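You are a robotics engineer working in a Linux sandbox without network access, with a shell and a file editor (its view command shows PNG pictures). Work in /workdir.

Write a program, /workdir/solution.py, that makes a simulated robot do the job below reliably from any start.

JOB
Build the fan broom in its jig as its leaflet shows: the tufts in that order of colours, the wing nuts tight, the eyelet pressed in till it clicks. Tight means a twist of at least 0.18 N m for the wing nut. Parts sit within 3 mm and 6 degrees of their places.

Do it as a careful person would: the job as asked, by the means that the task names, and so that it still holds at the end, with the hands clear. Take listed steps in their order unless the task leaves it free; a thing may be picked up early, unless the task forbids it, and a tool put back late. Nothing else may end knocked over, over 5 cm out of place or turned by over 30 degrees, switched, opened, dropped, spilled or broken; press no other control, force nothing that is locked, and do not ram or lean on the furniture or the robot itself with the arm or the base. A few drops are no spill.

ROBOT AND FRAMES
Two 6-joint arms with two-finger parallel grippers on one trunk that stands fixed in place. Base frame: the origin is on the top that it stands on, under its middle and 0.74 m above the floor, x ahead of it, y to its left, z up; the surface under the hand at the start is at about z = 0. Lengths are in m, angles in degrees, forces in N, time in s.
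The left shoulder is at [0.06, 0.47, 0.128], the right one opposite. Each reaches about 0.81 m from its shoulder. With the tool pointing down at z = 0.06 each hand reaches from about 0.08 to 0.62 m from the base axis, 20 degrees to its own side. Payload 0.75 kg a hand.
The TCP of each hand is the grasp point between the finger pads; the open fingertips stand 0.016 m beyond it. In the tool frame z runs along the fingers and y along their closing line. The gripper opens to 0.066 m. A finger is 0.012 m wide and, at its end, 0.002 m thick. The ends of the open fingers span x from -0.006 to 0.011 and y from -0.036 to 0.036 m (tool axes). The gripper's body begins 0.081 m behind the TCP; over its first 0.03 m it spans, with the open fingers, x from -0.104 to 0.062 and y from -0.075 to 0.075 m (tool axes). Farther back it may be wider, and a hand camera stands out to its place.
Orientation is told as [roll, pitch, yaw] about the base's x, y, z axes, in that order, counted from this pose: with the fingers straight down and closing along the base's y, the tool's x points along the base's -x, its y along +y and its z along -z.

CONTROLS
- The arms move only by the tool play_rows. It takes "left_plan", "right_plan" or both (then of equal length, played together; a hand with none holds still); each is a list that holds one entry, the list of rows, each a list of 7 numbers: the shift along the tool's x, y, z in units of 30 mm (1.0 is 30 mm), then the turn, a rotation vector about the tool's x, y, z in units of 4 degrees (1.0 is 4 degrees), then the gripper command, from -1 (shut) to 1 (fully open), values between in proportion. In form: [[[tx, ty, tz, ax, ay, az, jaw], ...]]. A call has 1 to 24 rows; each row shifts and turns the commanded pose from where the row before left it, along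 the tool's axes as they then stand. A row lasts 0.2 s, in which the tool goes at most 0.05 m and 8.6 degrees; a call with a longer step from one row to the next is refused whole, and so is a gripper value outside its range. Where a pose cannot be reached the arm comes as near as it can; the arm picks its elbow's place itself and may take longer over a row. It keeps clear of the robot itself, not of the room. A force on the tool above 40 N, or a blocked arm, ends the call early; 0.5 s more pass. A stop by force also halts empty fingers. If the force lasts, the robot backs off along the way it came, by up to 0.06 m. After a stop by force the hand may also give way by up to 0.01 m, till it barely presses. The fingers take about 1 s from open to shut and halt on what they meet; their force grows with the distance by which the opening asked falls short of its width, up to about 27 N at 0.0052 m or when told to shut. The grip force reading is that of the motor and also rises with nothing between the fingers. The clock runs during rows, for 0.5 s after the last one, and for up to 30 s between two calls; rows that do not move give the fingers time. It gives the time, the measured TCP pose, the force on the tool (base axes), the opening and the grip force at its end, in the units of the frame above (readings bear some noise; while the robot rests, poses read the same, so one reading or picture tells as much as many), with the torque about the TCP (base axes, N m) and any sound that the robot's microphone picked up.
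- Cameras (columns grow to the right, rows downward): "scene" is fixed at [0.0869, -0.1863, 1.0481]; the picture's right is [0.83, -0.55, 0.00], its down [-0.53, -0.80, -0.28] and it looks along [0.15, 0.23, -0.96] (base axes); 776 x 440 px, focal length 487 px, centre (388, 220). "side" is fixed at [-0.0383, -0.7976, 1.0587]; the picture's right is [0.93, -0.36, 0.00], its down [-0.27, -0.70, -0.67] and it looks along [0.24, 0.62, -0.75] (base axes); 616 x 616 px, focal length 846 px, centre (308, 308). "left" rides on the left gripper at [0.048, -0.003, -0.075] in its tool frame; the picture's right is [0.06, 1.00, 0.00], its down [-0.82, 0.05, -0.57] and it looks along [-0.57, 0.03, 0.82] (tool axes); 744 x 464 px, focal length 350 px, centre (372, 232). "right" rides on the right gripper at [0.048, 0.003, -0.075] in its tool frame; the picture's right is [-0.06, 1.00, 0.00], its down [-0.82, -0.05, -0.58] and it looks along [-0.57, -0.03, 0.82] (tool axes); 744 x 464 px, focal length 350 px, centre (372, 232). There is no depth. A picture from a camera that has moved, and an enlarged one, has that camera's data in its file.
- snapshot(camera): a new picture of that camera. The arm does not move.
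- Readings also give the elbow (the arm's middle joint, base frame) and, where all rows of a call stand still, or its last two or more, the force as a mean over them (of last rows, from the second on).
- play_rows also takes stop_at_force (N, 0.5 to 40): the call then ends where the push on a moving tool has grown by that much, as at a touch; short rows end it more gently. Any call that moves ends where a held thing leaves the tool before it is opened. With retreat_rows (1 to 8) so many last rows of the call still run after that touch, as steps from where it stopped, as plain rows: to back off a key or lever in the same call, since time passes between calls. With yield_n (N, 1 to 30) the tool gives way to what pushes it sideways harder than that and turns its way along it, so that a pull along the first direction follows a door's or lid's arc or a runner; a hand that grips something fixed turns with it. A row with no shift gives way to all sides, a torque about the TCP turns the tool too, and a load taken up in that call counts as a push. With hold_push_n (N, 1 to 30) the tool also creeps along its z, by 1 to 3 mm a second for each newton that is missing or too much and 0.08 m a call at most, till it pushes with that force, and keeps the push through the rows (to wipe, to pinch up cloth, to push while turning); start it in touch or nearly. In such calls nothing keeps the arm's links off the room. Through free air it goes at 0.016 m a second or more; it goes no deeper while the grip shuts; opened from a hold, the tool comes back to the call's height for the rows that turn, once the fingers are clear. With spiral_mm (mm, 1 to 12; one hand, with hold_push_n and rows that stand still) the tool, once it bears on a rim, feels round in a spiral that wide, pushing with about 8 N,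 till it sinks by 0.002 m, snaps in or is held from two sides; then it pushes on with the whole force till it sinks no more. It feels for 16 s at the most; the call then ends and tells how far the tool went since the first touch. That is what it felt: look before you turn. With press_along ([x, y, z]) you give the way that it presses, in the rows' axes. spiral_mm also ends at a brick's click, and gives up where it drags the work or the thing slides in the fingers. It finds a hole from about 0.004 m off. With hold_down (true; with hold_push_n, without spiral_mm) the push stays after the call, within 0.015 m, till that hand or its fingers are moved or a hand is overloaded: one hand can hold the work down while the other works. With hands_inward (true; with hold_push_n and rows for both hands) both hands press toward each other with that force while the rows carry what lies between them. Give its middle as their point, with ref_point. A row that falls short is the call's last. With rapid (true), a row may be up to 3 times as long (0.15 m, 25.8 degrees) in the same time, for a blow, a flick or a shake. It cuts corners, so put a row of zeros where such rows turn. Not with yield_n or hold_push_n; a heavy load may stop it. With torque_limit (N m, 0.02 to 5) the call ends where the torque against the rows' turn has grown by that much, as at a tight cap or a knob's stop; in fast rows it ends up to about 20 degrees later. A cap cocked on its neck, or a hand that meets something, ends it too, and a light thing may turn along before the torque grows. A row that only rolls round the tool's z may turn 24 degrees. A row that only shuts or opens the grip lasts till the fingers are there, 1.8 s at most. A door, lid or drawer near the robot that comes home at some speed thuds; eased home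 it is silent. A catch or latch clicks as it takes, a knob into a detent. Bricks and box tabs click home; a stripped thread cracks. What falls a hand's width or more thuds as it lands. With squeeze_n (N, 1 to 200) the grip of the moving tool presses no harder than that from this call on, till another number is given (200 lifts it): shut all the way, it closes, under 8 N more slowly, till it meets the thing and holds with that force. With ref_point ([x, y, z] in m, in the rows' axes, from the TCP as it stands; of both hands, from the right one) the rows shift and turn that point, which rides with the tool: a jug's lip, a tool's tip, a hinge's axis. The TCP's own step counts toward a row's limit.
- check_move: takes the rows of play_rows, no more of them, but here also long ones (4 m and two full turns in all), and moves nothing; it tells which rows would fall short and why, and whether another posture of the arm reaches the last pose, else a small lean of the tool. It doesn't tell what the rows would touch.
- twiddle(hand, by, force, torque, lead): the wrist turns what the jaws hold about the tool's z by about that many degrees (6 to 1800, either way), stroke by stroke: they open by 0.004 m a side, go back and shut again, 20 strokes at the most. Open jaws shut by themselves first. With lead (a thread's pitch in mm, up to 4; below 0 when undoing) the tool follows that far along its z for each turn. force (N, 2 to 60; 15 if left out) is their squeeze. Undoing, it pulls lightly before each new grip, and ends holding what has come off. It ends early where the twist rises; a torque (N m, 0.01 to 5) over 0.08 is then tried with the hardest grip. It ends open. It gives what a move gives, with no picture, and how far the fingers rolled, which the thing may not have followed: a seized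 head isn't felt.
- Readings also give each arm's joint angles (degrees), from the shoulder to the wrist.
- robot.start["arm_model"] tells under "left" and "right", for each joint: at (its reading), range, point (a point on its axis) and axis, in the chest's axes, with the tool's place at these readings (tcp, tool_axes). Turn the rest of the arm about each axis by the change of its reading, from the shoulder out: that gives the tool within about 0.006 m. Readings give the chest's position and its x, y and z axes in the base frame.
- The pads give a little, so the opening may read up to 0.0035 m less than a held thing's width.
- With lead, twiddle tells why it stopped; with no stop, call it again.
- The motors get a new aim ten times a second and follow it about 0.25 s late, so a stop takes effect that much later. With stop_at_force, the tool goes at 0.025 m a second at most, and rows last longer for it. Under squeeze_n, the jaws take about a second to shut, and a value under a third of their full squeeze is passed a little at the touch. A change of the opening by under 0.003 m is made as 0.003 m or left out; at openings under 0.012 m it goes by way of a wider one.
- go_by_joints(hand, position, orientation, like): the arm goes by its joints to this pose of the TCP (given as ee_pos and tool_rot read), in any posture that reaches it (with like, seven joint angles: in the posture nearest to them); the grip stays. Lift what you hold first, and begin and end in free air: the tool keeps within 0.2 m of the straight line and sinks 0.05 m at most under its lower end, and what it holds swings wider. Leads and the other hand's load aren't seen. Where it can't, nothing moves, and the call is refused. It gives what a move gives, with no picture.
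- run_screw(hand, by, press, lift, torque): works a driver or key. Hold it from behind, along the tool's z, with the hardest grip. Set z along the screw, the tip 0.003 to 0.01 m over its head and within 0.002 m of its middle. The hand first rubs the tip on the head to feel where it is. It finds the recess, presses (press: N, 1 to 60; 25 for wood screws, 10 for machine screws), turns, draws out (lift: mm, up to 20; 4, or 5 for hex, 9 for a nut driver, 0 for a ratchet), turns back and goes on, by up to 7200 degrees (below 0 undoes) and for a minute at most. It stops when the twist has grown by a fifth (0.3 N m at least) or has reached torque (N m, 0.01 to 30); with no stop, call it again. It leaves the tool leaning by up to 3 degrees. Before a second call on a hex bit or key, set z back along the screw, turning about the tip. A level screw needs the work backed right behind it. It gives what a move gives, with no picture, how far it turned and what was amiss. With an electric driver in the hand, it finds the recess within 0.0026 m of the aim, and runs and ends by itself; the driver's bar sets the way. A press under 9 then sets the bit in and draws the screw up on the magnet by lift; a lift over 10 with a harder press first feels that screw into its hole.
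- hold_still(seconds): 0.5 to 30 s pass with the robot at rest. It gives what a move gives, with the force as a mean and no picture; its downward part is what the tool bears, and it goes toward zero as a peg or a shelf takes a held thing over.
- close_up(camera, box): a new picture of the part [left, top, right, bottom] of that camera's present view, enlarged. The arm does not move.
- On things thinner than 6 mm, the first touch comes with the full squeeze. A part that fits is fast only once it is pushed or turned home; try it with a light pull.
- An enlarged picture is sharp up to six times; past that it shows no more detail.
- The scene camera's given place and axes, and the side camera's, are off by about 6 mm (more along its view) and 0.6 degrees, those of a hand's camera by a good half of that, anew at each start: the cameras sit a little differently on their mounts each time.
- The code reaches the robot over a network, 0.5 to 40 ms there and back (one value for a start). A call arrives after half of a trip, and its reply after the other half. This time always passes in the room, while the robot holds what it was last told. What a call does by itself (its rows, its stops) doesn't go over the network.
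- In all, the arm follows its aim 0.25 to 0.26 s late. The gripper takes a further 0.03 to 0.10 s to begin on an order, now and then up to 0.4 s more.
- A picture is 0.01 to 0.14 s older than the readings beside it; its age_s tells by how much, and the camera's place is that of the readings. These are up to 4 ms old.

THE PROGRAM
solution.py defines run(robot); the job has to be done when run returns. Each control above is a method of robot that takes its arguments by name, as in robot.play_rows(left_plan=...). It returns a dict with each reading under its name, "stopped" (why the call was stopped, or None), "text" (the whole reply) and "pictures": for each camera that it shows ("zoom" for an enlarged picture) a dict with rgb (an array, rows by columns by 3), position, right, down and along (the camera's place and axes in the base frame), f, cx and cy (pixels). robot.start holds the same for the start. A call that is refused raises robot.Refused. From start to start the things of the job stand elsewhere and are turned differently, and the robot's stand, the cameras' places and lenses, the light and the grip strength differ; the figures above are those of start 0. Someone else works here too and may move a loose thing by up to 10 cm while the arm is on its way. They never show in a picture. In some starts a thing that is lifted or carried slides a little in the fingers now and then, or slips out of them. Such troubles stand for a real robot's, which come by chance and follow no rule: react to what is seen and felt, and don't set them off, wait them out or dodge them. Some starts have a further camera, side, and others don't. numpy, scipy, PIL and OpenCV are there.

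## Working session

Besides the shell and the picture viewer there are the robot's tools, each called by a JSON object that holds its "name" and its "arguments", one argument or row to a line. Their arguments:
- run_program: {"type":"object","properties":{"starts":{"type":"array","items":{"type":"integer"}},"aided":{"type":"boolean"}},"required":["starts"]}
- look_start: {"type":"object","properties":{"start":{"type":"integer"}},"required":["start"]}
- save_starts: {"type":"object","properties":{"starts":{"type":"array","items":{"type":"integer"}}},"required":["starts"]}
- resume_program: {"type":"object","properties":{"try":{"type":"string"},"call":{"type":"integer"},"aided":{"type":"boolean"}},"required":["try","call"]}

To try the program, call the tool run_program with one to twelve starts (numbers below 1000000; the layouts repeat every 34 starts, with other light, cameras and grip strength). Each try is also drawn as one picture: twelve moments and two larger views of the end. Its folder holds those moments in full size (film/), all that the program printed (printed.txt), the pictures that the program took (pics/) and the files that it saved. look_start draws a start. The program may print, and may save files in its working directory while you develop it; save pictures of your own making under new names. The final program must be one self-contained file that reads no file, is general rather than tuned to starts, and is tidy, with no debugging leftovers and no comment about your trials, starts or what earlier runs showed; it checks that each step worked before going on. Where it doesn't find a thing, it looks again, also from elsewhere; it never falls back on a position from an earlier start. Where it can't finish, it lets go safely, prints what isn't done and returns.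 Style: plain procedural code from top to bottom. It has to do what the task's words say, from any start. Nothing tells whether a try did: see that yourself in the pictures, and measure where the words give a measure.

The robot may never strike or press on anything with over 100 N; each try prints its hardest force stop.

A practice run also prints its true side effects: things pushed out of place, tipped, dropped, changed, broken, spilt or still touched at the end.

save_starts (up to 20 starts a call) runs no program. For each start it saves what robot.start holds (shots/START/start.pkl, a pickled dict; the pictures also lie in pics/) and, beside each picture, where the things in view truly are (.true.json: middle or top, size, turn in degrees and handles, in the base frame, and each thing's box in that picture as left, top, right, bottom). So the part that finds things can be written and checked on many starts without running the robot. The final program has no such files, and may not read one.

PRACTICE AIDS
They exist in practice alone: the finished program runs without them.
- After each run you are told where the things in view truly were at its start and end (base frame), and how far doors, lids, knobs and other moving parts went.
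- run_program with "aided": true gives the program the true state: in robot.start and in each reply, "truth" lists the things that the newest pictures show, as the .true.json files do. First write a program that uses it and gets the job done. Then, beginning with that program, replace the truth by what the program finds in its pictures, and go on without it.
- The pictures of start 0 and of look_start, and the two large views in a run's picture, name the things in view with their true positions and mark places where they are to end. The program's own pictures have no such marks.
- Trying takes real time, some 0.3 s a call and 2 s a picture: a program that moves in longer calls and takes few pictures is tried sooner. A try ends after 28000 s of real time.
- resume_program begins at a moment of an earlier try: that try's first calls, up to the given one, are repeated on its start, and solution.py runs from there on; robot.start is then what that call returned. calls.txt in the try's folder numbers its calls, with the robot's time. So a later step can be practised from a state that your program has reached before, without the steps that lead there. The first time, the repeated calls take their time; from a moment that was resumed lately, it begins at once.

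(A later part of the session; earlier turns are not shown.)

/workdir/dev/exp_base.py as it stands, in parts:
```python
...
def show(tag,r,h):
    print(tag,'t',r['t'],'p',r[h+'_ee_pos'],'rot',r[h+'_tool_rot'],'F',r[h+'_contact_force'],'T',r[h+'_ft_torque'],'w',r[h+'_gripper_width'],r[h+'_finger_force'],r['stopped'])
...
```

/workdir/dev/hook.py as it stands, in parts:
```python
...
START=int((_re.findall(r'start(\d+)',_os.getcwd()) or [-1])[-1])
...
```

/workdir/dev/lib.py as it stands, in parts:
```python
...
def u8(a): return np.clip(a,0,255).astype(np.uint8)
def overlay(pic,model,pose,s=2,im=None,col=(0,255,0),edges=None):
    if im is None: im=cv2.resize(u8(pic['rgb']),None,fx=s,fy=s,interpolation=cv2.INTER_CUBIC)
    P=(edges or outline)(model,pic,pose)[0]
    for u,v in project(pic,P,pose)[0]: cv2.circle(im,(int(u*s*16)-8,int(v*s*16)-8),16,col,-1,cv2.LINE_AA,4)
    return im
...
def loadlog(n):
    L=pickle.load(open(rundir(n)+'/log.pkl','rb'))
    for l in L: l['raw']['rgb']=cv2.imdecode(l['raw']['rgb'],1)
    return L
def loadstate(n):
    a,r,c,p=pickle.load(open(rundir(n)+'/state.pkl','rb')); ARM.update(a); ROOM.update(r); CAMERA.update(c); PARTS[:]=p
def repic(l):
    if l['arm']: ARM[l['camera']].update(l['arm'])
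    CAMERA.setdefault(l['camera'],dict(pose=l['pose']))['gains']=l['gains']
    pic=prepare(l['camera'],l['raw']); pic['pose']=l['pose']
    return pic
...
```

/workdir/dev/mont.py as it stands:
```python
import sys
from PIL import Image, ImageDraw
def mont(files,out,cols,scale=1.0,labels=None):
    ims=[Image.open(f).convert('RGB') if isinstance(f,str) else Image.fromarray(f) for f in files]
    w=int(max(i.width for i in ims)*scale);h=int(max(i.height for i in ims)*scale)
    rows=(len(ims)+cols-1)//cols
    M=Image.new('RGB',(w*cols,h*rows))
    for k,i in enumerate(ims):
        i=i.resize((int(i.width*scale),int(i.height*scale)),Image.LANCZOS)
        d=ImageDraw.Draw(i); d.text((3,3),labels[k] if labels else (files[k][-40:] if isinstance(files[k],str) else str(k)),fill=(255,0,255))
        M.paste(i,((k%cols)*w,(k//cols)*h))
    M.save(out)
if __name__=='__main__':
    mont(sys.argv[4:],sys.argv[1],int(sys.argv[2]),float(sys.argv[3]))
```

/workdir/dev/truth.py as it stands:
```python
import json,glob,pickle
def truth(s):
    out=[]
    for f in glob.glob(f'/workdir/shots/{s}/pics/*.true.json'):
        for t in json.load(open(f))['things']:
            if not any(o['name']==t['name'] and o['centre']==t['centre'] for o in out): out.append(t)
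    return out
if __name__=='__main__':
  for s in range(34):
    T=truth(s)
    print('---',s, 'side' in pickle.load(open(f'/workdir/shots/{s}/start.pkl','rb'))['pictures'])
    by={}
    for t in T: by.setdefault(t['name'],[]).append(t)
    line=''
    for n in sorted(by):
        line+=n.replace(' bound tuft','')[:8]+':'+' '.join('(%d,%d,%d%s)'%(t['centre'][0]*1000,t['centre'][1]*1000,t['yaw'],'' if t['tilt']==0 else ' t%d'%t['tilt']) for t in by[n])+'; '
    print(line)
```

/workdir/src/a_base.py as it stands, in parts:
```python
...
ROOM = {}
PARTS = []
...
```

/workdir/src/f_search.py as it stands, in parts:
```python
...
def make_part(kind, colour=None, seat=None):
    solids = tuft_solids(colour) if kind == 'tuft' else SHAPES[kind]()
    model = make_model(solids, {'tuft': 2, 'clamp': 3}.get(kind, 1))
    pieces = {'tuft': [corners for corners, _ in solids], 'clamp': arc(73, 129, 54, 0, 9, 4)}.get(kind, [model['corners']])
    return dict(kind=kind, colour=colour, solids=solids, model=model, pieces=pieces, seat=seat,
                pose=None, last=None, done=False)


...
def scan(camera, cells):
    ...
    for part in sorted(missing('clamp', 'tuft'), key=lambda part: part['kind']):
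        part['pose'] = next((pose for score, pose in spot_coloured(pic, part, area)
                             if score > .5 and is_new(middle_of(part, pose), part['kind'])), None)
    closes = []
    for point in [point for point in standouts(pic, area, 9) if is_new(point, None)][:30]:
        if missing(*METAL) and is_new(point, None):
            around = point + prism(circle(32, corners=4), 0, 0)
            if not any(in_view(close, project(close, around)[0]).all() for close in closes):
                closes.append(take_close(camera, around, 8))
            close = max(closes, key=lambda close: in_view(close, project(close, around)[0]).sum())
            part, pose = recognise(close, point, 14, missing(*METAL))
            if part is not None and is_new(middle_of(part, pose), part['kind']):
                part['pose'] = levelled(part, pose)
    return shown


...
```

```bash
cd /workdir && cat src/i_finish.py dev/hook.py dev/lib.py dev/build.py
```

```text
# ---------------------------------------------------------------- tightening the nuts and pressing the eyelet home

NUT_START, NUT_HOME = 51., 45.3
FORK, FORK_OPEN = 22., 50.
STROKE_END = 110.


def wrist_angle(hand):
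    return SIGN[hand] * ARM[hand]['q'][5]


def over(hand, point, leaning):
    """The tool with the middle of its axis at a point, leaning towards its shoulder, the wrist at its middle."""
    return shift(*point) @ pointing(bearing(hand, point), -leaning)


def working_lean(point):
    """The hand that reaches a point most nearly from straight above, and how far it has to lean."""
    for leaning in range(0, 31, 2):
        for hand in sorted(HANDS, key=lambda hand: norm(point[:2] - shoulder(hand)[:2])):
            q = joints_for(hand, over(hand, point, leaning) @ shift(z=-TIP[2] - 30))
            if q is not None and q[2] > 40:
                return hand, leaning
    raise Trouble('no hand reaches a nut from above')


def look_at_nut(hand, part, stud):
    """The nut's pose on its stud as the hand's camera has it, and its height over the jig."""
    jig = look_at_seat(hand, stud, ROOM['jig'])
    pic = close_look(hand, part, jig @ stud @ shift(z=NUT_HOME + 3), 12)
    fits = [fit_part(pic, part, jig @ stud @ flat(0, 0, yaw, z), 1.5) for z in (NUT_START, NUT_HOME) for yaw in range(0, 180, 20)]
    pose, share = max(fits, key=lambda fit: fit[1])
    if share < .4:
        forget(part, 'was not seen on its stud')
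    part['pose'] = ROOM['jig'] @ inv(jig) @ pose
    return pose, (inv(jig) @ pose)[2, 3]


def feels_tight(hand, centre):
    """Turn slowly, with both fingers on the wings, till the twist is reached twice at the same place."""
    stops = []
    while len(stops) < 5:
        roll(hand, -12)
        settle(hand, centre @ turn('z', wrist_angle(hand) - SIGN[hand] * joints_for(hand, centre)[5]) @ shift(-2.5), .8, 3)
        if 'torque' not in (roll(hand, min(50, STROKE_END + 55 - wrist_angle(hand)), 2.1, torque_limit=.27) or ''):
            return False
        stops.append(wrist_angle(hand))
        if len(stops) > 1 and abs(stops[-1] - stops[-2]) < 6:
            return True
    return False


def tighten(part):
    """Spin a nut down with the fingers as a fork beside its wings, and make it tight; tells whether it is."""
    stud = shift(*part['seat'][:2, 3])
    hand, leaning = working_lean(apply(ROOM['jig'] @ stud, (0, 0, 53)))
    height = 60 + leaning / 10
    take_turn(hand)
    ARM[hand]['jaw'] = FULL_OPEN
    travel(hand, over(hand, apply(ROOM['jig'] @ stud, (0, 0, height)), leaning) @ shift(z=7 - TIP[2] - 30))
    pose, foot = look_at_nut(hand, part, stud)
    centre = over(hand, apply(pose, (0, 0, height - foot)), leaning) @ shift(z=7 - TIP[2])

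    def rolled(angle):
        return centre @ turn('z', angle - SIGN[hand] * joints_for(hand, centre)[5])

    along = wrap(heading(inv(rolled(0)) @ pose) + 10, 180) - 10
    ARM[hand]['jaw'] = FORK_OPEN
    slide(hand, rolled(along) @ shift(z=-30))
    go(hand, rolled(along), 6, .7)
    tight = False
    for stroke in range(24):
        jaws(hand, FORK)
        if ARM[hand]['width'] > FORK + 3:
            jaws(hand, FORK_OPEN)
            roll(hand, -60 if wrist_angle(hand) > -100 else 60)
            continue
        gentle = stroke > 2 * (foot - NUT_HOME) - 4
        stop = roll(hand, STROKE_END - wrist_angle(hand), 9 if gentle else 20, torque_limit=.1)
        tight = 'torque' in (stop or '') and feels_tight(hand, centre)
        roll(hand, -20)
        jaws(hand, FORK_OPEN)
        if tight:
            break
        roll(hand, -180 if wrist_angle(hand) > 15 else -1)
        if stop:
            settle(hand, rolled(wrist_angle(hand)), .8, 3)
    back_off(hand, FORK_OPEN)
    return look_at_nut(hand, part, stud)[1] < NUT_HOME + 1.8 and tight


def press_home(part):
    """Press on the eyelet's head with the fingertips till it clicks; tells whether it did."""
    if 'snap' in ROOM['heard'] or 'click' in ROOM['heard']:
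        return True
    hand, leaning = working_lean(apply(part['pose'], (0, 0, 21)))
    arm, touching = ARM[hand], shift(-TIP[0], 0, -TIP[2])
    take_turn(hand)
    arm['jaw'] = FULL_OPEN
    travel(hand, over(hand, apply(part['pose'], (0, 0, 21)), leaning) @ touching @ shift(z=-25))
    pose, share = fit_part(close_look(hand, part, part['pose'], 8), part, part['pose'], 2)
    if share < .35:
        forget(part, 'was not seen in its hole')
    top = over(hand, apply(pose, (0, 0, 21)), leaning) @ touching
    jaws(hand, 14)
    go(hand, top @ shift(z=-2), 8, .6)
    call('play_rows', **{hand + '_plan': [[[0., 0., 0., 0., 0., 0., arm['jaw'] / 33 - 1]] * 14]}, hold_push_n=30)
    resync(hand)
    for depth in (14, 18, 23):
        if 'snap' not in ROOM['heard'] and 'click' not in ROOM['heard']:
            play(hand, [arm['sent'] @ shift(z=depth)], depth / 3)
            resync(hand)
    back_off(hand, 14)
    return 'snap' in ROOM['heard'] or 'click' in ROOM['heard']


# ---------------------------------------------------------------- the job

TUFTS = ((0, BLUE), (-1, YELLOW), (1, YELLOW), (-2, RED), (2, RED), (-3, GREEN), (3, GREEN))


def list_parts():
    """The parts in the leaflet's order, each with its seat in the jig."""
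    parts = [make_part('tuft', colour, turn('z', -slot * SLOT_PITCH) @ shift(0, 95, 27)) for slot, colour in TUFTS]
    parts.append(make_part('clamp', seat=shift(z=FAN_TOP)))
    parts += [make_part(kind, seat=shift(*stud, z)) for kind, z in (('washer', CLAMP_TOP), ('nut', NUT_START)) for stud in STUDS]
    return parts + [make_part('eyelet', seat=shift(*EYE_HOLE, 19.5))]


def fit_in(part):
    """Seat a part if it does not sit yet, and make it fast if it needs that; tells whether it is finished."""
    if not part['done']:
        ROOM['heard'] = ''
        if not bring(part):
            return False
    return {'nut': tighten, 'eyelet': press_home}.get(part['kind'], bool)(part)


def keep_trying(step, part, tries):
    """Repeat a step till it has worked; gives None, or why it did not."""
    reason = f'the {name(part)} did not go into place'
    for _ in range(tries):
        try:
            recover()
            if step(part):
                return None
        except Trouble as trouble:
            reason = str(trouble)
    return reason


def build():
    """Do the steps in order; gives None, or what is not done and why."""
    search(PARTS)
    for part in PARTS:
        if is_in_the_way(part):
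            keep_trying(lambda part: bring(part, aside=True), part, 5)
    for number, part in enumerate(PARTS):
        reason = keep_trying(fit_in, part, 14)
        if reason:
            return ', '.join(name(part) for part in PARTS[number:]) + f' ({reason})'
    return None


def run(robot):
    PARTS[:] = list_parts()
    try:
        set_up(robot)
        undone = build()
    except Trouble as trouble:
        undone = f'the broom ({trouble})'
    for step in (recover, lambda: park('left'), lambda: park('right')):
        try:
            step()
        except Trouble as trouble:
            print(f'While clearing the hands: {trouble}.')
    print(f'Not done: {undone}.' if undone else 'The broom is built.')

# ================= DEV HOOKS =================
import pickle as _pk, time as _time, sys as _sys, os as _os, re as _re
LOG=[]; CALLS=[]; _T0=_time.time()
np.set_printoptions(precision=2,suppress=True,linewidth=200)
_call=call
def call(control,**a):
    moment(); t=_time.time(); reply=_call(control,**a)
    ROOM['after']={h:(ARM[h]['sent'],ARM[h]['jaw']) for h in HANDS}
    ROOM['t']=reply.get('t',ROOM.get('t',0)); ROOM['reply']=reply
    if 'truth' in reply: ROOM['truth']=reply['truth']
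    CALLS.append((control,_time.time()-t,{h:(ARM[h]['q'].copy(),inverse(h,ARM[h]['sent'])) for h in HANDS},[k[:-5] for k in a if k.endswith('_plan')],reply.get('stopped'),{h:reply.get(h+'_contact_force',[0]*3)+reply.get(h+'_ft_torque',[0]*3) for h in HANDS},_stack()))
    if reply.get('stopped'): say('STOP',reply['stopped'][:110],_stack()[:3])
    for l in reply.get('text','').splitlines():
        if l.startswith('heard'): say(l)
    return reply
_LOGF=open('log.txt','w')
def say(*a): print('[%d t%.0f p%d]'%(len(CALLS),ROOM.get('t',0),len(LOG)),*a,flush=True,file=_LOGF)
def _stack():
    f=_sys._getframe(2); tag=[]
    while f and len(tag)<7:
        if f.f_code.co_name not in('traced','_run') and f.f_code.co_name[0]!='<': tag.append(f.f_code.co_name)
        f=f.f_back
    return tag
_prepare=prepare
def prepare(camera,raw):
    pic=_prepare(camera,raw); r=dict(raw); r['rgb']=cv2.imencode('.png',np.asarray(raw['rgb']))[1]
    LOG.append(dict(camera=camera,raw=r,pose=pic['pose'],gains=CAMERA[camera]['gains'],stack=_stack(),call=len(CALLS),truth=ROOM.get('truth'),
        arm={k:v for k,v in ARM[camera].items() if k!='part'} if camera in HANDS else None,jig=ROOM.get('jig'),fits=[]))
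    pic['log']=LOG[-1]
    return pic
_fit=fit_model
def fit_model(model,pics,guess,doubt,reaches,frame=None,edges=outline):
    out=_fit(model,pics,guess,doubt,reaches,frame,edges); fr=guess if frame is None else frame
    name=next(((p['kind'],p['colour']) for p in PARTS if p['model']['planes'] is model.get('planes')),('jig',None)); who=_stack()
    for pic in pics:
        if 'log' in pic: pic['log']['fits'].append(dict(name=name,who=who[:2],guess=guess,pose=out[0],share=out[1],points=model['points']))
    if 'set_up' not in who and 'look_at_nut' not in who[:2]: say('  fit',who[who[0]=='fit_part'],name[0],'%.2f'%out[1],out[2],untwist(inv(fr)@out[0]@inv(guess)@fr).round(1))
    return out
def trace(name,show):
    f=globals().get(name)
    if f is None: return
    def traced(*a,**k):
        t=_time.process_time()
        try: out=f(*a,**k)
        except Trouble as e: say(name,'TROUBLE',e); raise
        s=show(out,*a,**k)
        if s is not None: say(name,*s,*(['cpu %.1f'%(_time.process_time()-t)] if _time.process_time()-t>2 else []))
        return out
    globals()[name]=traced
def where(p): return None if p['pose'] is None else (middle_of(p).round().astype(int).tolist(),round(heading(p['pose'])),round(lean(p['pose'])))
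trace('spot_metal',lambda o,pic,part,point,r:(part['kind'],'%.2f'%o[0],point.round()) if o[0]>.3 else None)
trace('scan',lambda o,cam,cells:(cam,'missing',[p['kind'] for p in PARTS if p['pose'] is None]))
trace('search',lambda o,parts,near=None:(o,[(p['kind'],where(p)) for p in parts]))
def _tt(part):
    w={'clamp':'bar'}.get(part['kind'],name(part).replace(' tuft',''))
    T=[t for t in ROOM.get('truth') or [] if w in t['name']]; m=(ROOM['jig']@part['seat'])[:2,3]
    T=sorted(T,key=lambda t:norm(np.array(t['centre'][:2])*1000-m))[:1]
    return [(np.round(np.array(t['centre'])*1000).astype(int).tolist(),t['yaw'],t['tilt'],t.get('foot_top_z')) for t in T]
trace('plan',lambda o,part,seats,aside=False:('=====',name(part),where(part),o[0],'seat' if o[4] else 'rest %s'%o[3][:2,3].round(),'w%d/%d'%(o[1]['width'],o[1]['opening']),'lean %d,%d'%(lean(o[2]@o[1]['pose']),lean(o[3]@o[1]['pose'])),'cost %.0f'%ROOM.get('plan cost',0)))
trace('pick',lambda o,hand,part,hold:(o,'width %.1f'%ARM[hand]['width']))
trace('find_again',lambda o,hand,part:(where(part),))
trace('lower',lambda o,hand,place,h:(o,h,untwist(inv(shift(z=h)@place)@tool(hand)@ARM[hand]['held']).round(1)))
trace('line_up',lambda o,hand,seat,jig,h,tol:(untwist(inv(shift(z=h)@o@seat)@tool(hand)@ARM[hand]['held']).round(1),))
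trace('measure_play',lambda o,hand,jig:((apply(o,ARM[hand]['part']['seat'][:3,3])-ARM[hand]['part']['seat'][:3,3]).round(1),round(heading(o),1)))
trace('check_seat',lambda o,hand,part,seat,jig:(o,untwist(inv(ROOM['jig']@seat)@part['pose']).round(1),_tt(part)))
trace('look_at_nut',lambda o,hand,part,stud:('foot %.1f'%o[1],'yaw %.0f'%heading(o[0]),_tt(part)))
trace('roll',lambda o,hand,angle,step=24.,**k:('%.0f'%angle,k,'at %.1f'%wrist_angle(hand),'w %.1f'%ARM[hand]['width'],ROOM['reply'][hand+'_contact_force']) if k else None)
for _n in('tighten','press_home','feels_tight','put_aside','put_down','insert','bring','look_in_hand','travel'): trace(_n,(lambda o,*a,**k:(o,)) if _n in('tighten','press_home','feels_tight','put_aside') else lambda o,*a,**k:None)
MOMENTS={}
def moment():
    arms={h:dict(ARM[h]) for h in HANDS}
    for h,(s,j) in ROOM.get('after',{}).items(): arms[h].update(sent=s,jaw=j)
    idx={h:[i for i,p in enumerate(PARTS) if p is arms[h].get('part')] for h in HANDS}
    MOMENTS['%.2f'%ROOM.get('t',0)]=(arms,{k:v for k,v in ROOM.items() if k not in('robot','reply','truth')},[dict(p) for p in PARTS],len(CALLS),idx,{c:dict(v) for c,v in CAMERA.items()})
def dump():
    moment(); _pk.dump(MOMENTS,open('moments.pkl','wb'))
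    _pk.dump(LOG,open('log.pkl','wb')); _pk.dump(CALLS,open('calls.pkl','wb'))
    _pk.dump((ARM,{k:v for k,v in ROOM.items() if k not in('robot','reply')},CAMERA,PARTS),open('state.pkl','wb'))
    say('real %.0f s, in calls %.0f s'%(_time.time()-_T0,sum(c[1] for c in CALLS)))
START=int((_re.findall(r'start(\d+)',_os.getcwd()) or [-1])[-1])
def tell_truth(word):
    J=[t for t in ROOM.get('truth') or [] if word in t['name']]
    h=ROOM.get('near'); J=[t for t in J if h is None or norm(np.array(t['centre'][:2])*1000-h)<40]
    say('TRUTH',[(t['name'][:6],t['centre'],t['yaw'],t['tilt'],t['foot_top_z']) for t in J])
def restore(robot,run=None):
    if not robot.start.get('t',0)>0: return False
    import glob
    for f in sorted(glob.glob('/workdir/runs/%s_start%d/moments.pkl'%('%03d'%run if run else '*',START)))[::-1]:
        M=_pk.load(open(f,'rb')); k=min(M,key=lambda k:abs(float(k)-robot.start['t']))
        if abs(float(k)-robot.start['t'])<.45: break
    else: raise Exception('no moment %s'%robot.start['t'])
    a,r,p,n,idx,cams=M[k]
    ARM.update(a); ROOM.update(r,robot=robot,reply=robot.start); PARTS[:]=p; CALLS[:]=[('x',0,None,[],None)]*n; CAMERA.update(cams)
    for q in PARTS: q.update({k:v for k,v in make_part(q['kind'],q['colour']).items() if k in('solids','model','pieces')})
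    for h in HANDS: ARM[h]['part']=PARTS[idx[h][0]] if idx[h] else None
    say('restored from',f); return True
import glob,sys,pickle,time,os
sys.path.insert(0,'/workdir/dev')
for _f in sorted(glob.glob('/workdir/src/[a-y]_*.py')): exec(compile(open(_f).read(),_f,'exec'))
from mont import mont
from truth import truth
np.set_printoptions(precision=2,suppress=True,linewidth=200)
def start(s): return pickle.load(open(f'/workdir/shots/{s}/start.pkl','rb'))
def u8(a): return np.clip(a,0,255).astype(np.uint8)
def overlay(pic,model,pose,s=2,im=None,col=(0,255,0),edges=None):
    if im is None: im=cv2.resize(u8(pic['rgb']),None,fx=s,fy=s,interpolation=cv2.INTER_CUBIC)
    P=(edges or outline)(model,pic,pose)[0]
    for u,v in project(pic,P,pose)[0]: cv2.circle(im,(int(u*s*16)-8,int(v*s*16)-8),16,col,-1,cv2.LINE_AA,4)
    return im
def true_jig(s):
    T=truth(s); w=[t for t in T if t['name']=='broom stock']
    c=w[0]['centre'] if w else {14:(.335,-.075),19:(.335,-.025)}[s]
    return flat(c[0]*1000,c[1]*1000-15,0)
def rundir(n): return glob.glob(f'/workdir/runs/{n:03d}_*')[0] if isinstance(n,int) else '/workdir/runs/%03d_start%d'%n
def loadlog(n):
    L=pickle.load(open(rundir(n)+'/log.pkl','rb'))
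    for l in L: l['raw']['rgb']=cv2.imdecode(l['raw']['rgb'],1)
    return L
def loadstate(n):
    a,r,c,p=pickle.load(open(rundir(n)+'/state.pkl','rb')); ARM.update(a); ROOM.update(r); CAMERA.update(c); PARTS[:]=p
def repic(l):
    if l['arm']: ARM[l['camera']].update(l['arm'])
    CAMERA.setdefault(l['camera'],dict(pose=l['pose']))['gains']=l['gains']
    pic=prepare(l['camera'],l['raw']); pic['pose']=l['pose']
    return pic
COLS=dict(red=RED,yellow=YELLOW,green=GREEN,blue=BLUE)
def tpose(t):
    n=t['name'].split()[-1]; x,y,z=np.array(t['centre'])*1000; a=t['yaw']
    if n=='nut': return flat(x,y,a,7)@turn('x',90)@shift(z=-10) if t['tilt']>45 else flat(x,y,a,z-10)
    if n=='washer': return flat(x,y,0,12)
    if n=='eyelet': return flat(x,y,0,0)
    if n=='bar': return flat(x,y,a+90)@shift(0,-86)
    return flat(x,y,a+90,7)@shift(0,-83.5)
def true_parts(s):
    out=[]
    for t in truth(s%34):
        n=t['name'].split()[-1]
        if n in('nut','washer','eyelet','bar','tuft'):
            p=dict(_PT.setdefault((n,t['name']),None) or make_part({'bar':'clamp'}.get(n,n),COLS.get(t['name'].split()[0]))); _PT[n,t['name']]=dict(p); p['pose']=tpose(t); out.append(p)
    return out
_PT={}
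def say(*a): print(*a)
def scatter(series,w=300,h=240,title='',lim=None):
    im=np.full((h,w,3),255,np.uint8); X=np.concatenate([s[0] for s in series]); Y=np.concatenate([s[1] for s in series])
    x0,x1,y0,y1=lim or (X.min(),X.max()+1e-9,Y.min(),Y.max()+1e-9)
    f=lambda x,y:(int(8+(x-x0)/(x1-x0)*(w-16)),int(h-8-(y-y0)/(y1-y0)*(h-16)))
    cv2.line(im,f(x0,0),f(x1,0),(200,200,200)); cv2.line(im,f(0,y0),f(0,y1),(200,200,200))
    for (xs,ys),c in zip(series,[(220,0,0),(0,150,0),(0,0,220),(0,0,0),(200,120,0),(150,0,150)]*5):
        for x,y in zip(xs,ys): cv2.circle(im,f(x,y),2,c,-1)
    cv2.putText(im,title+' x%.2f..%.2f y%.2f..%.2f'%(x0,x1,y0,y1),(2,10),0,.35,(0,0,0)); cv2.rectangle(im,(0,0),(w-1,h-1),(0,0,0))
    return im
import sys,glob
# usage: build.py final | build.py dev | build.py EXPFILE
src=''.join(open(f).read() for f in sorted(glob.glob('/workdir/src/[a-z]_*.py')))
a=sys.argv[1]
if a!='final':
    src+=open('/workdir/dev/hook.py').read()
    if a!='dev': src+=open(a).read()
    src+='''
_run=run
def run(robot):
    try: _run(robot)
    finally: dump()
'''
open('/workdir/solution.py','w').write(src.rstrip('\n')+'\n')
compile(src,'solution.py','exec'); print('built',src.count('\n'),'lines')
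```

```bash
cd /workdir && wc -l runs/029_start*/log.txt && grep -n -E "=====|check_seat|TROUBLE|STOP|search|put_aside" runs/029_start11/log.txt | cut -c1-230 | head -90
```

```text
   726 runs/029_start0/log.txt
  1427 runs/029_start11/log.txt
  2153 total
40:[44 t81 p24] search True [('tuft', ([83, 218, 7], 145, 0)), ('tuft', ([628, 345, 7], 100, 0)), ('tuft', ([168, 230, 7], -5, 0)), ('tuft', ([353, 228, 7], -135, 0)), ('tuft', ([223, 213, 7], 5, 0)), ('tuft', ([278, 193, 7], 5, 0
41:[44 t81 p24] plan ===== nut ([206, 89, 7], 139, 90) left rest [  50. -215.] w36/50 lean 29,50 cost 20 cpu 4.0
46:[47 t95 p25] plan ===== nut ([210, 89, 7], -41, 90) left rest [  50. -215.] w36/42 lean 34,45 cost 21 cpu 3.4
57:[69 t125 p30] plan ===== blue tuft ([83, 218, 7], 145, 0) left seat w13/24 lean 0,0 cost 2
75:[108 t162 p42]   fit check_seat tuft 0.61 44 [-0.4  1.3 -3.7 -0.5  0.   0.5]
76:[108 t162 p42] check_seat False [-0.1  1.3 -3.5 -0.5  0.   0.5] [([335, 38, 27], -89.0, 0, [0.02, 0.034])]
77:[108 t162 p42] plan ===== blue tuft ([335, -14, 23], 1, 0) right seat w13/24 lean 9,10 cost 2
95:[139 t192 p54]   fit check_seat tuft 0.58 47 [-0.5  0.2 -0.9 -2.7 -0.1  0.1]
96:[139 t192 p54] check_seat True [-0.4  0.2  0.5 -2.7 -0.1  0.1] [([335, 38, 27], -89.0, 0, [0.02, 0.034])]
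97:[139 t192 p54] plan ===== yellow tuft ([628, 345, 7], 100, 0) left seat w13/24 lean 10,10 cost 2
234:[205 t249 p76]   fit check_seat tuft 0.60 30 [ 0.5 -0.1 -2.   2.5  0.6  1.3]
235:[205 t249 p76] check_seat True [ 1.2 -0.2 -3.4  2.6  0.1  1.3] [([297, 42, 27], -77.0, 0, [0.02, 0.034])]
236:[205 t249 p76] plan ===== yellow tuft ([168, 230, 7], -5, 0) left seat w13/24 lean 10,10 cost 2
286:[247 t283 p90]   fit check_seat tuft 0.54 49 [-0.  -0.7 -0.6 -1.1  0.3  0. ]
287:[247 t283 p90] check_seat True [ 0.2 -0.7 -0.  -1.1  0.1  0. ] [([374, 33, 27], -102.0, 0, [0.02, 0.034])]
288:[247 t283 p90] plan ===== red tuft ([353, 228, 7], -135, 0) left seat w13/24 lean 7,7 cost 3
424:[288 t325 p101] look_in_hand TROUBLE the red tuft was not recognised in the fingers
425:[288 t325 p101] lower TROUBLE the red tuft was not recognised in the fingers
426:[288 t325 p101] insert TROUBLE the red tuft was not recognised in the fingers
427:[288 t325 p101] bring TROUBLE the red tuft was not recognised in the fingers
428:[295 t339 p101] put_aside None
429:[295 t339 p101] plan ===== red tuft ([533, 465, 7], 120, 0) left seat w13/24 lean 0,0 cost 1
500:[320 t362 p108] look_in_hand TROUBLE the red tuft was not recognised in the fingers
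501:[320 t362 p108] line_up TROUBLE the red tuft was not recognised in the fingers
502:[320 t362 p108] insert TROUBLE the red tuft was not recognised in the fingers
503:[320 t362 p108] bring TROUBLE the red tuft was not recognised in the fingers
504:[327 t377 p108] put_aside None
505:[327 t377 p108] plan ===== red tuft ([532, 465, 8], 120, 0) left seat w13/24 lean 0,0 cost 1
576:[354 t401 p115] look_in_hand TROUBLE the red tuft was not recognised in the fingers
577:[354 t401 p115] line_up TROUBLE the red tuft was not recognised in the fingers
578:[354 t401 p115] insert TROUBLE the red tuft was not recognised in the fingers
579:[354 t401 p115] bring TROUBLE the red tuft was not recognised in the fingers
580:[361 t415 p115] put_aside None
581:[361 t415 p115] plan ===== red tuft ([531, 466, 8], 120, 0) left seat w13/24 lean 0,0 cost 1
652:[385 t437 p122] look_in_hand TROUBLE the red tuft was not recognised in the fingers
653:[385 t437 p122] line_up TROUBLE the red tuft was not recognised in the fingers
654:[385 t437 p122] insert TROUBLE the red tuft was not recognised in the fingers
655:[385 t437 p122] bring TROUBLE the red tuft was not recognised in the fingers
656:[392 t452 p122] put_aside None
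657:[392 t452 p122] plan ===== red tuft ([531, 466, 7], 120, 0) left seat w13/24 lean 0,0 cost 1
728:[417 t475 p129] look_in_hand TROUBLE the red tuft was not recognised in the fingers
729:[417 t475 p129] line_up TROUBLE the red tuft was not recognised in the fingers
730:[417 t475 p129] insert TROUBLE the red tuft was not recognised in the fingers
731:[417 t475 p129] bring TROUBLE the red tuft was not recognised in the fingers
732:[424 t489 p129] put_aside None
733:[424 t489 p129] plan ===== red tuft ([531, 465, 8], 120, 0) left seat w13/24 lean 0,0 cost 1
804:[448 t511 p136] look_in_hand TROUBLE the red tuft was not recognised in the fingers
805:[448 t511 p136] line_up TROUBLE the red tuft was not recognised in the fingers
806:[448 t511 p136] insert TROUBLE the red tuft was not recognised in the fingers
807:[448 t511 p136] bring TROUBLE the red tuft was not recognised in the fingers
808:[455 t526 p136] put_aside None
809:[455 t526 p136] plan ===== red tuft ([532, 465, 7], 120, 0) left seat w13/24 lean 0,0 cost 1
880:[483 t551 p143] look_in_hand TROUBLE the red tuft was not recognised in the fingers
881:[483 t551 p143] line_up TROUBLE the red tuft was not recognised in the fingers
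882:[483 t551 p143] insert TROUBLE the red tuft was not recognised in the fingers
883:[483 t551 p143] bring TROUBLE the red tuft was not recognised in the fingers
884:[490 t566 p143] put_aside None
885:[490 t566 p143] plan ===== red tuft ([531, 464, 7], 120, 0) left seat w13/24 lean 0,0 cost 1
1023:[527 t600 p155]   fit check_seat tuft 0.56 50 [ 0.5 -0.6 -1.7 -0.8 -0.2  0.6]
1024:[527 t600 p155] check_seat True [ 0.5 -0.7 -1.2 -0.8  0.1  0.6] [([264, 23, 27], -66.0, 0, [0.02, 0.034])]
1025:[527 t600 p155] plan ===== red tuft ([223, 213, 7], 5, 0) left seat w13/24 lean 12,12 cost 3
1259:[650 t685 p189] look_in_hand TROUBLE the red tuft was not recognised in the fingers
1260:[650 t685 p189] line_up TROUBLE the red tuft was not recognised in the fingers
1261:[650 t685 p189] insert TROUBLE the red tuft was not recognised in the fingers
1262:[650 t685 p189] bring TROUBLE the red tuft was not recognised in the fingers
1263:[657 t703 p189] put_aside None
1264:[657 t703 p189] plan ===== red tuft ([542, 494, -15], 127, 35) left seat w13/18 lean 15,19 cost 15
1267:[659 t704 p190] find_again TROUBLE the red tuft was not where it had been seen
1268:[659 t704 p190] pick TROUBLE the red tuft was not where it had been seen
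1269:[659 t704 p190] bring TROUBLE the red tuft was not where it had been seen
1271:[661 t707 p191] search True [('tuft', ([530, 478, 7], 120, 0))]
1272:[661 t707 p191] plan ===== red tuft ([530, 478, 7], 120, 0) left seat w13/24 lean 12,12 cost 3
1290:[700 t745 p203]   fit check_seat tuft 0.57 34 [ 1.5  1.8 -0.7  0.   0.6 -1.3]
1291:[700 t745 p203] check_seat True [-0.   2.2 -0.6 -0.2  0.5 -1.3] [([412, 24, 27], -115.0, 0, [0.02, 0.034])]
1292:[700 t745 p203] plan ===== green tuft ([278, 193, 7], 5, 0) left seat w13/24 lean 0,0 cost 1
1310:[740 t780 p215]   fit check_seat tuft 0.53 48 [-0.1 -1.  -1.1 -0.8 -0.5  1. ]
1311:[740 t780 p215] check_seat True [-0.2 -0.8 -0.6 -0.9  0.1  1. ] [([231, 4, 27], -54.0, 0, [0.02, 0.034])]
1312:[740 t780 p215] plan ===== green tuft ([180, -92, 7], -175, 0) right seat w13/24 lean 10,10 cost 3
1335:[786 t824 p229]   fit check_seat tuft 0.59 51 [-0.2  0.2 -1.1 -0.6  0.5 -0.4]
1336:[786 t824 p229] check_seat True [-0.5  0.  -0.7 -0.8  0.1 -0.4] [([440, 4, 27], -126.0, 0, [0.02, 0.034])]
1337:[786 t824 p229] plan ===== clamp ([284, -376, 4], -90, 0) right seat w56/66 lean 0,0 cost 1
1355:[819 t854 p241]   fit check_seat clamp 0.75 108 [ 0.8  0.8  0.5  0.5  0.3 -0.3]
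1356:[819 t854 p241] check_seat True [ 0.3  0.9 -0.4  0.5  0.3 -0.3] [([335, -53, 39], -90.0, 0, [0.034, 0.043])]
1357:[819 t854 p241] plan ===== washer ([171, 364, 1], 0, 0) left rest [110. -55.] w22/34 lean 0,0 cost 19
1358:[821 t861 p241] STOP stopped in row 9 (left hand): the arm was blocked (upper arm on something outside); the commanded pose is now  ['play', 'glide', 'travel']
1359:[822 t862 p241] travel TROUBLE the left arm was stopped: stopped in row 9 (left hand): the arm was blocked (upper arm on something outside); the commanded pose is now the measured one
1360:[822 t862 p241] pick TROUBLE the left arm was stopped: stopped in row 9 (left hand): the arm was blocked (upper arm on something outside); the commanded pose is now the measured one
1361:[822 t862 p241] bring TROUBLE the left arm was stopped: stopped in row 9 (left hand): the arm was blocked (upper arm on something outside); the commanded pose is now the measured one
1362:[822 t862 p241] plan ===== washer ([171, 364, 1], -150, 0) left rest [110. -55.] w22/34 lean 0,0 cost 19
1363:[823 t864 p241] STOP stopped in row 3 (left hand): the arm was blocked (upper arm on something outside); the commanded pose is now  ['play', 'glide', 'travel']
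```

```bash
cd /workdir && grep -n -E "=====|check_seat|TROUBLE|STOP|search|put_aside" runs/029_start0/log.txt | cut -c1-230 | head -50; ls runs/029_start0
```

```text
35:[37 t48 p19] search True [('tuft', ([385, 322, 7], 0, 0)), ('tuft', ([533, 339, 7], -15, 0)), ('tuft', ([123, 272, 7], -175, 0)), ('tuft', ([443, 309, 7], -5, 0)), ('tuft', ([270, 344, 7], -5, 0)), ('tuft', ([255, 249, 7], -100
36:[37 t48 p19] plan ===== green tuft ([255, 249, 7], -100, 0) left rest [ 76. 172.] w13/24 lean 0,0 cost 6
45:[57 t91 p24] plan ===== blue tuft ([385, 322, 7], 0, 0) left seat w13/24 lean 0,0 cost 1
63:[89 t121 p36]   fit check_seat tuft 0.60 55 [ 0.4 -1.8 -2.  -0.8  0.5  0. ]
64:[89 t121 p36] check_seat True [ 0.4 -1.8 -1.6 -0.8  0.5  0. ] [([335, 138, 27], -90.0, 0, [0.02, 0.034])]
65:[89 t121 p36] plan ===== yellow tuft ([533, 339, 7], -15, 0) left seat w13/24 lean 0,0 cost 2
113:[123 t151 p48]   fit check_seat tuft 0.66 60 [ 0.3 -1.2 -1.7 -1.1  0.3  0.6]
114:[123 t151 p48] check_seat True [ 0.3 -1.2 -1.2 -1.   0.5  0.6] [([297, 134, 27], -77.0, 0, [0.02, 0.034])]
115:[123 t151 p48] plan ===== yellow tuft ([123, 272, 7], -175, 0) left seat w13/24 lean 0,0 cost 1
172:[180 t196 p66]   fit check_seat tuft 0.64 49 [ 0.7  0.4 -2.9 -0.1 -0.2 -0.9]
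173:[180 t196 p66] check_seat False [ 0.1  0.5 -2.9 -0.  -0.2 -0.9] [([372, 134, 27], -102.0, 0, [0.02, 0.034])]
174:[180 t196 p66] plan ===== yellow tuft ([361, 84, 24], -13, 0) left seat w13/24 lean 0,0 cost 2
178:[183 t204 p67] plan ===== yellow tuft ([359, 81, 24], 167, 0) left rest [560. 475.] w13/18 lean 0,0 cost 13
217:[203 t228 p72] plan ===== yellow tuft ([568, 448, 7], 20, 0) left seat w13/24 lean 0,0 cost 1
283:[241 t257 p86]   fit check_seat tuft 0.60 54 [ 0.   1.2 -2.2 -1.1  0.8  1.3]
284:[241 t257 p86] check_seat True [ 0.5  1.2 -1.5 -1.3  0.5  1.3] [([370, 136, 27], -100.0, 0, [0.02, 0.034])]
285:[241 t257 p86] plan ===== red tuft ([443, 309, 7], -5, 0) left seat w13/24 lean 0,0 cost 1
325:[259 t273 p92] line_up TROUBLE a pose is out of reach
326:[259 t273 p92] insert TROUBLE a pose is out of reach
327:[259 t273 p92] bring TROUBLE a pose is out of reach
328:[266 t289 p92] put_aside None
329:[266 t289 p92] plan ===== red tuft ([571, 426, 11], 60, 1) left seat w13/24 lean 0,0 cost 1
467:[301 t319 p104]   fit check_seat tuft 0.43 39 [ 0.5 -0.4 -1.6 -0.8  0.1 -0.1]
468:[301 t319 p104] check_seat True [ 0.2 -0.6 -1.3 -0.7  0.4 -0.1] [([262, 122, 27], -66.0, 0, [0.02, 0.034])]
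469:[301 t319 p104] plan ===== red tuft ([270, 344, 7], -5, 0) left seat w13/24 lean 0,0 cost 1
514:[360 t366 p120]   fit check_seat tuft 0.43 33 [ 0.4 -1.   2.5 -0.4  0.3 -0.3]
515:[360 t366 p120] check_seat True [ 0.6 -0.7  2.7 -0.5  0.1 -0.3] [([409, 123, 27], -116.0, 0, [0.02, 0.034])]
516:[360 t366 p120] plan ===== green tuft ([44, 187, 7], 59, 0) left seat w13/24 lean 0,0 cost 1
670:[396 t399 p132]   fit check_seat tuft 0.62 56 [-0.7  0.1  0.2 -0.4 -0.3 -0.4]
671:[396 t399 p132] check_seat True [-0.7  0.4  0.5 -0.5  0.  -0.4] [([229, 103, 27], -54.0, 0, [0.02, 0.034])]
672:[396 t399 p132] plan ===== green tuft ([330, 324, 7], 5, 0) left seat w13/24 lean 0,0 cost 1
690:[430 t429 p144]   fit check_seat tuft 0.60 52 [ 0.6  0.8 -2.8  0.3 -0.4 -1. ]
691:[430 t429 p144] check_seat False [-0.5  1.  -3.   0.5 -0.2 -1. ] [([440, 104, 27], -127.0, 0, [0.02, 0.034])]
692:[430 t429 p144] plan ===== green tuft ([408, 64, 24], -37, 0) left seat w13/24 lean 0,0 cost 2
696:[432 t432 p145] plan ===== green tuft ([407, 65, 25], 143, 0) left rest [404. 452.] w13/18 lean 0,0 cost 12
699:[435 t440 p146] find_again TROUBLE the green tuft was not where it had been seen
700:[435 t440 p146] pick TROUBLE the green tuft was not where it had been seen
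701:[435 t440 p146] bring TROUBLE the green tuft was not where it had been seen
703:[437 t446 p147] search True [('tuft', ([420, 69, 7], 145, 0))]
704:[437 t446 p147] plan TROUBLE no hold on the tuft is within reach
705:[437 t446 p147] bring TROUBLE no hold on the tuft is within reach
706:[437 t446 p147] plan TROUBLE no hold on the tuft is within reach
707:[437 t446 p147] bring TROUBLE no hold on the tuft is within reach
708:[437 t446 p147] plan TROUBLE no hold on the tuft is within reach
709:[437 t446 p147] bring TROUBLE no hold on the tuft is within reach
710:[437 t446 p147] plan TROUBLE no hold on the tuft is within reach
711:[437 t446 p147] bring TROUBLE no hold on the tuft is within reach
712:[437 t446 p147] plan TROUBLE no hold on the tuft is within reach
713:[437 t446 p147] bring TROUBLE no hold on the tuft is within reach
714:[437 t446 p147] plan TROUBLE no hold on the tuft is within reach
calls.pkl
calls.txt
film
film.png
log.pkl
log.txt
moments.pkl
pics
printed.txt
solution.py
state.pkl
```

```bash
cd /workdir && sed -n 1,45p runs/029_start11/log.txt | cut -c1-900; sed -n 57,76p runs/029_start11/log.txt | cut -c1-200; sed -n 288,300p runs/029_start11/log.txt | cut -c1-200; cat dev/mont.py dev/truth.py
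```

```text
[33 t59 p14] spot_metal eyelet 0.46 [ 369. -282.    9.]
[33 t59 p14] spot_metal nut 0.66 [ 369. -282.    9.]
[33 t59 p14]   fit recognise nut 0.84 90 [-0.1  0.5 -0.3 -0.3 -0.3  3.3]
[33 t59 p14] spot_metal washer 0.46 [ 369. -282.    9.]
[33 t59 p14]   fit recognise washer 0.54 29 [-2.5 -0.5 -1.6  0.2  0.1 -0.5]
[33 t59 p14] spot_metal eyelet 0.84 [ 409. -436.    9.]
[33 t59 p14]   fit recognise eyelet 0.94 81 [ 0.8 -0.6  0.9 -0.1  0.1  0.8]
[33 t59 p14] spot_metal nut 0.41 [ 409. -436.    9.]
[33 t59 p14] spot_metal washer 0.94 [ 409. -436.    9.]
[34 t59 p15] spot_metal nut 0.43 [ 131. -690.    9.]
[34 t59 p15] spot_metal washer 0.42 [ 131. -690.    9.]
[34 t59 p15]   fit recognise washer 0.38 27 [-1.  -0.6 -0.2  0.5  0.2  0.4]
[35 t59 p16] spot_metal nut 0.38 [ 649. -684.    9.]
[35 t59 p16]   fit recognise nut 0.30 42 [ 0.   0.8 -0.6 -0.2  0.2 -5.4]
[35 t59 p16] spot_metal washer 0.35 [ 649. -684.    9.]
[35 t59 p16]   fit recognise washer 0.32 29 [ 0.5  1.  -0.4  0.  -0.1 -1.2]
[36 t59 p17] spot_metal nut 0.65 [207.  84.   9.]
[36 t59 p17]   fit recognise nut 0.93 103 [-0.  -0.   0.6 -0.1 -0.1 -1.2]
[36 t59 p17] spot_metal washer 0.45 [207.  84.   9.]
[36 t59 p17]   fit recognise washer 0.31 16 [ 0.7 -1.7  0.3  0.   0.  -0. ]
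[37 t59 p18] spot_metal nut 0.57 [ 117. -270.    9.]
[37 t59 p18]   fit recognise nut 0.78 91 [-0.3 -0.2  0.   0.  -0.1  0. ]
[37 t59 p18] spot_metal washer 0.58 [ 117. -270.    9.]
[37 t59 p18]   fit recognise washer 0.60 29 [-1.1 -0.2 -0.7  0.1  0.1  0.3]
[38 t59 p19] spot_metal washer 0.32 [495.  50.   9.]
[38 t59 p19]   fit recognise washer 0.36 19 [-0.1 -1.  -0.1  0.1 -0.   0.5]
[39 t59 p20] spot_metal washer 0.40 [181. 364.   9.]
[39 t59 p20]   fit recognise washer 0.70 39 [ 0.1 -0.6 -0.4 -0.   0.  -0.2]
[39 t59 p20] spot_metal washer 0.41 [165. 366.   9.]
[39 t59 p20]   fit recognise washer 0.59 33 [ 0.2 -1.8 -0.8  0.1 -0.1 -0.9]
[39 t59 p20] spot_metal washer 0.90 [ 471. -248.    9.]
[39 t59 p20]   fit recognise washer 1.00 54 [ 0.3  0.1  0.   0.1 -0.2 -0.1]
[40 t59 p21] spot_metal washer 0.31 [-23.  72.   9.]
[40 t59 p21]   fit recognise washer 0.29 15 [-1.2  1.4 -0.1 -0.   0.   0.2]
[41 t59 p22] spot_metal washer 0.57 [ -43. -156.    9.]
[41 t59 p22]   fit recognise washer 0.48 25 [ 2.   0.3  0.3  0.  -0.   0.1]
[41 t59 p22] scan scene missing ['tuft'] cpu 16.4
[42 t59 p23] scan side missing ['tuft']
[44 t81 p24] scan left missing []
[44 t81 p24] search True [('tuft', ([83, 218, 7], 145, 0)), ('tuft', ([628, 345, 7], 100, 0)), ('tuft', ([168, 230, 7], -5, 0)), ('tuft', ([353, 228, 7], -135, 0)), ('tuft', ([223, 213, 7], 5, 0)), ('tuft', ([278, 193, 7], 5, 0)), ('tuft', ([180, -92, 7], -175, 0)), ('clamp', ([284, -376, 4], -90, 0)), ('washer', ([171, 364, 1], 0, 0)), ('washer', ([464, -249, 13], 0, 0)), ('washer', ([-46, -158, 1], 0, 0)), ('nut', ([367, -281, 7], 173, 90)), ('nut', ([206, 89, 7], 139, 90)), ('nut', ([119, -269, 7], -100, 90)), ('eyelet', ([402, -430, 14], 1, 0))] cpu 18.7
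[44 t81 p24] plan ===== nut ([206, 89, 7], 139, 90) left rest [  50. -215.] w36/50 lean 29,50 cost 20 cpu 4.0
[47 t95 p25] spot_metal nut 0.74 [206.  89.   7.]
[47 t95 p25]   fit recognise nut 0.91 169 [ 0.1  0.6  0.7  0.4  0.1 -1.4]
[47 t95 p25] find_again ([210, 89, 7], -41, 90)
[47 t95 p25] pick False width 65.9
[69 t125 p30] plan ===== blue tuft ([83, 218, 7], 145, 0) left seat w13/24 lean 0,0 cost 2
[71 t130 p31]   fit find_again tuft 0.84 57 [ 3.9  5.4 -4.7  0.2 -0.1 -1.1]
[71 t130 p31] find_again ([87, 216, 7], 144, 0)
[76 t134 p32]   fit pick tuft 0.87 60 [ 0.   0.5 -2.5  0.2 -0.1  0.2]
[85 t141 p33]   fit look_in_hand tuft 0.74 35 [-1.4  0.   0.9  0.   2.8  0.4]
[85 t141 p33] pick True width 12.9
[89 t150 p34]   fit look_in_hand tuft 0.83 39 [-0.4 -0.   0.4  0.   1.3  0. ]
[90 t150 p35]   fit look_at_seat jig 0.90 65 [ 0.  -0.1 -0.4  0.3  0.3  0.1]
[91 t150 p36]   fit measure_play jig 0.82 28 [ 0.1 -0.1  0.  -0.   0.  -0. ]
[91 t150 p36] measure_play [ 0.1 -0.1  0. ] -0.0
[97 t154 p37]   fit look_in_hand tuft 0.83 40 [ 0.   0.  -0.1 -0.   0.4 -0.1]
[98 t154 p38]   fit look_at_seat jig 0.83 57 [-0.1  0.   0.1  0.1  0.  -0. ]
[98 t154 p38] line_up [ 0.4 -0.5 -0.5 -0.4  0.   0.1]
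[100 t156 p39]   fit look_in_hand tuft 0.83 39 [ 0.2 -0.  -0.2  0.  -0.7  0.1]
[100 t156 p39] lower True 9.0 [ 0.9 -0.4 -1.   0.5 -0.2 -0.1]
[102 t157 p40]   fit look_in_hand tuft 0.79 37 [-0.   0.1 -0.2 -0.1  1.2 -0.1]
[102 t157 p40] lower True 0.5 [-0.5 -1.5  1.4 -1.2  0.  -0. ]
[107 t162 p41]   fit look_at_seat jig 0.80 118 [ 0.7 -0.6  0.3 -0.1  0.1 -0.1]
[108 t162 p42]   fit check_seat tuft 0.61 44 [-0.4  1.3 -3.7 -0.5  0.   0.5]
[108 t162 p42] check_seat False [-0.1  1.3 -3.5 -0.5  0.   0.5] [([335, 38, 27], -89.0, 0, [0.02, 0.034])]
[247 t283 p90] plan ===== red tuft ([353, 228, 7], -135, 0) left seat w13/24 lean 7,7 cost 3
[250 t293 p91]   fit find_again tuft 0.88 56 [ 2.6  0.6 -0.4 -0.2 -0.2 -2.7]
[250 t293 p91] find_again ([356, 229, 7], -138, 0)
[254 t295 p92]   fit pick tuft 0.71 64 [-0.7  1.3 -1.3  1.   1.2  0. ]
[263 t303 p93]   fit look_in_hand tuft 0.73 51 [-0.4 -0.   0.6 -0.2 -0.7 -0.4]
[263 t303 p93] pick True width 12.9
[266 t310 p94]   fit look_in_hand tuft 0.31 22 [ 0.1 -0.2 -0.1  0.1 -0.  -0.3]
[266 t310 p94]   fit look_in_hand tuft 0.31 22 [ 0.1 -0.2 -0.1  0.1 -0.  -0.3]
[266 t310 p94]   fit look_in_hand tuft 0.23 16 [-1.6 -0.2  0.5  0.2 -2.1 -1.3]
[266 t310 p94]   fit look_in_hand tuft 0.18 12 [ 1.7 -0.2  0.1  0.2 -2.6  0.8]
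[266 t310 p94]   fit look_in_hand tuft 0.20 11 [-1.9 -0.  -0.2  0.8  1.7 -1.9]
[266 t310 p94]   fit look_in_hand tuft 0.17 9 [-1.   0.2 -0.2  0.4 -1.1  1.1]
[266 t310 p94]   fit look_in_hand tuft 0.33 23 [-1.5 -0.4 -0.4  0.4 -2.9 -0.6]
import sys
from PIL import Image, ImageDraw
def mont(files,out,cols,scale=1.0,labels=None):
    ims=[Image.open(f).convert('RGB') if isinstance(f,str) else Image.fromarray(f) for f in files]
    w=int(max(i.width for i in ims)*scale);h=int(max(i.height for i in ims)*scale)
    rows=(len(ims)+cols-1)//cols
    M=Image.new('RGB',(w*cols,h*rows))
    for k,i in enumerate(ims):
        i=i.resize((int(i.width*scale),int(i.height*scale)),Image.LANCZOS)
        d=ImageDraw.Draw(i); d.text((3,3),labels[k] if labels else (files[k][-40:] if isinstance(files[k],str) else str(k)),fill=(255,0,255))
        M.paste(i,((k%cols)*w,(k//cols)*h))
    M.save(out)
if __name__=='__main__':
    mont(sys.argv[4:],sys.argv[1],int(sys.argv[2]),float(sys.argv[3]))
import json,glob,pickle
def truth(s):
    out=[]
    for f in glob.glob(f'/workdir/shots/{s}/pics/*.true.json'):
        for t in json.load(open(f))['things']:
            if not any(o['name']==t['name'] and o['centre']==t['centre'] for o in out): out.append(t)
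    return out
if __name__=='__main__':
  for s in range(34):
    T=truth(s)
    print('---',s, 'side' in pickle.load(open(f'/workdir/shots/{s}/start.pkl','rb'))['pictures'])
    by={}
    for t in T: by.setdefault(t['name'],[]).append(t)
    line=''
    for n in sorted(by):
        line+=n.replace(' bound tuft','')[:8]+':'+' '.join('(%d,%d,%d%s)'%(t['centre'][0]*1000,t['centre'][1]*1000,t['yaw'],'' if t['tilt']==0 else ' t%d'%t['tilt']) for t in by[n])+'; '
    print(line)
```

```bash
cd /workdir && cat > dev/show.py <<'EOF'
# usage: show.py RUN START idx idx ...  -> viz/show.png : logged pictures with best fit overlays
from lib import *
run=(int(sys.argv[1]),int(sys.argv[2])); loadstate(run); L=loadlog(run); ims=[]
mods={(p['kind'],p['colour']):make_part(p['kind'],p['colour'])['model'] for p in PARTS}
cols=int(os.environ.get('COLS',3)); S=float(os.environ.get('S',.7)); RAW=os.environ.get('RAW')
for i in map(int,sys.argv[3:]):
    l=L[i]; pic=repic(l); im=u8(pic['rgb']).copy()
    if l['fits'] and not RAW:
        f=max(l['fits'],key=lambda f:f['share'])
        m=mods.get(f['name']) or dict(ROOM['model'])
        im=overlay(pic,m,l['fits'][0]['guess'],1,im,(255,0,255)); im=overlay(pic,m,f['pose'],1,im)
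    im=cv2.resize(im,None,fx=S,fy=S,interpolation=cv2.INTER_AREA if S<1 else cv2.INTER_CUBIC)
    cv2.putText(im,'%d %s %s'%(i,[s for s in l['stack'] if s not in('take','take_close','close_look')][:1],['%.2f'%f['share'] for f in l['fits']][:3]),(3,14),0,.5,(255,255,0),1); ims.append(im)
h=max(i.shape[0] for i in ims); w=max(i.shape[1] for i in ims)
out=np.zeros((h*((len(ims)+cols-1)//cols),w*min(cols,len(ims)),3),np.uint8)
for k,im in enumerate(ims): out[k//cols*h:k//cols*h+im.shape[0],k%cols*w:k%cols*w+im.shape[1]]=im
cv2.imwrite('/workdir/viz/show.png',out[...,::-1])
EOF
cd dev && python3 show.py 29 11 30 31 32 33 34 35 39 40 41
```

```text
(no output)
```

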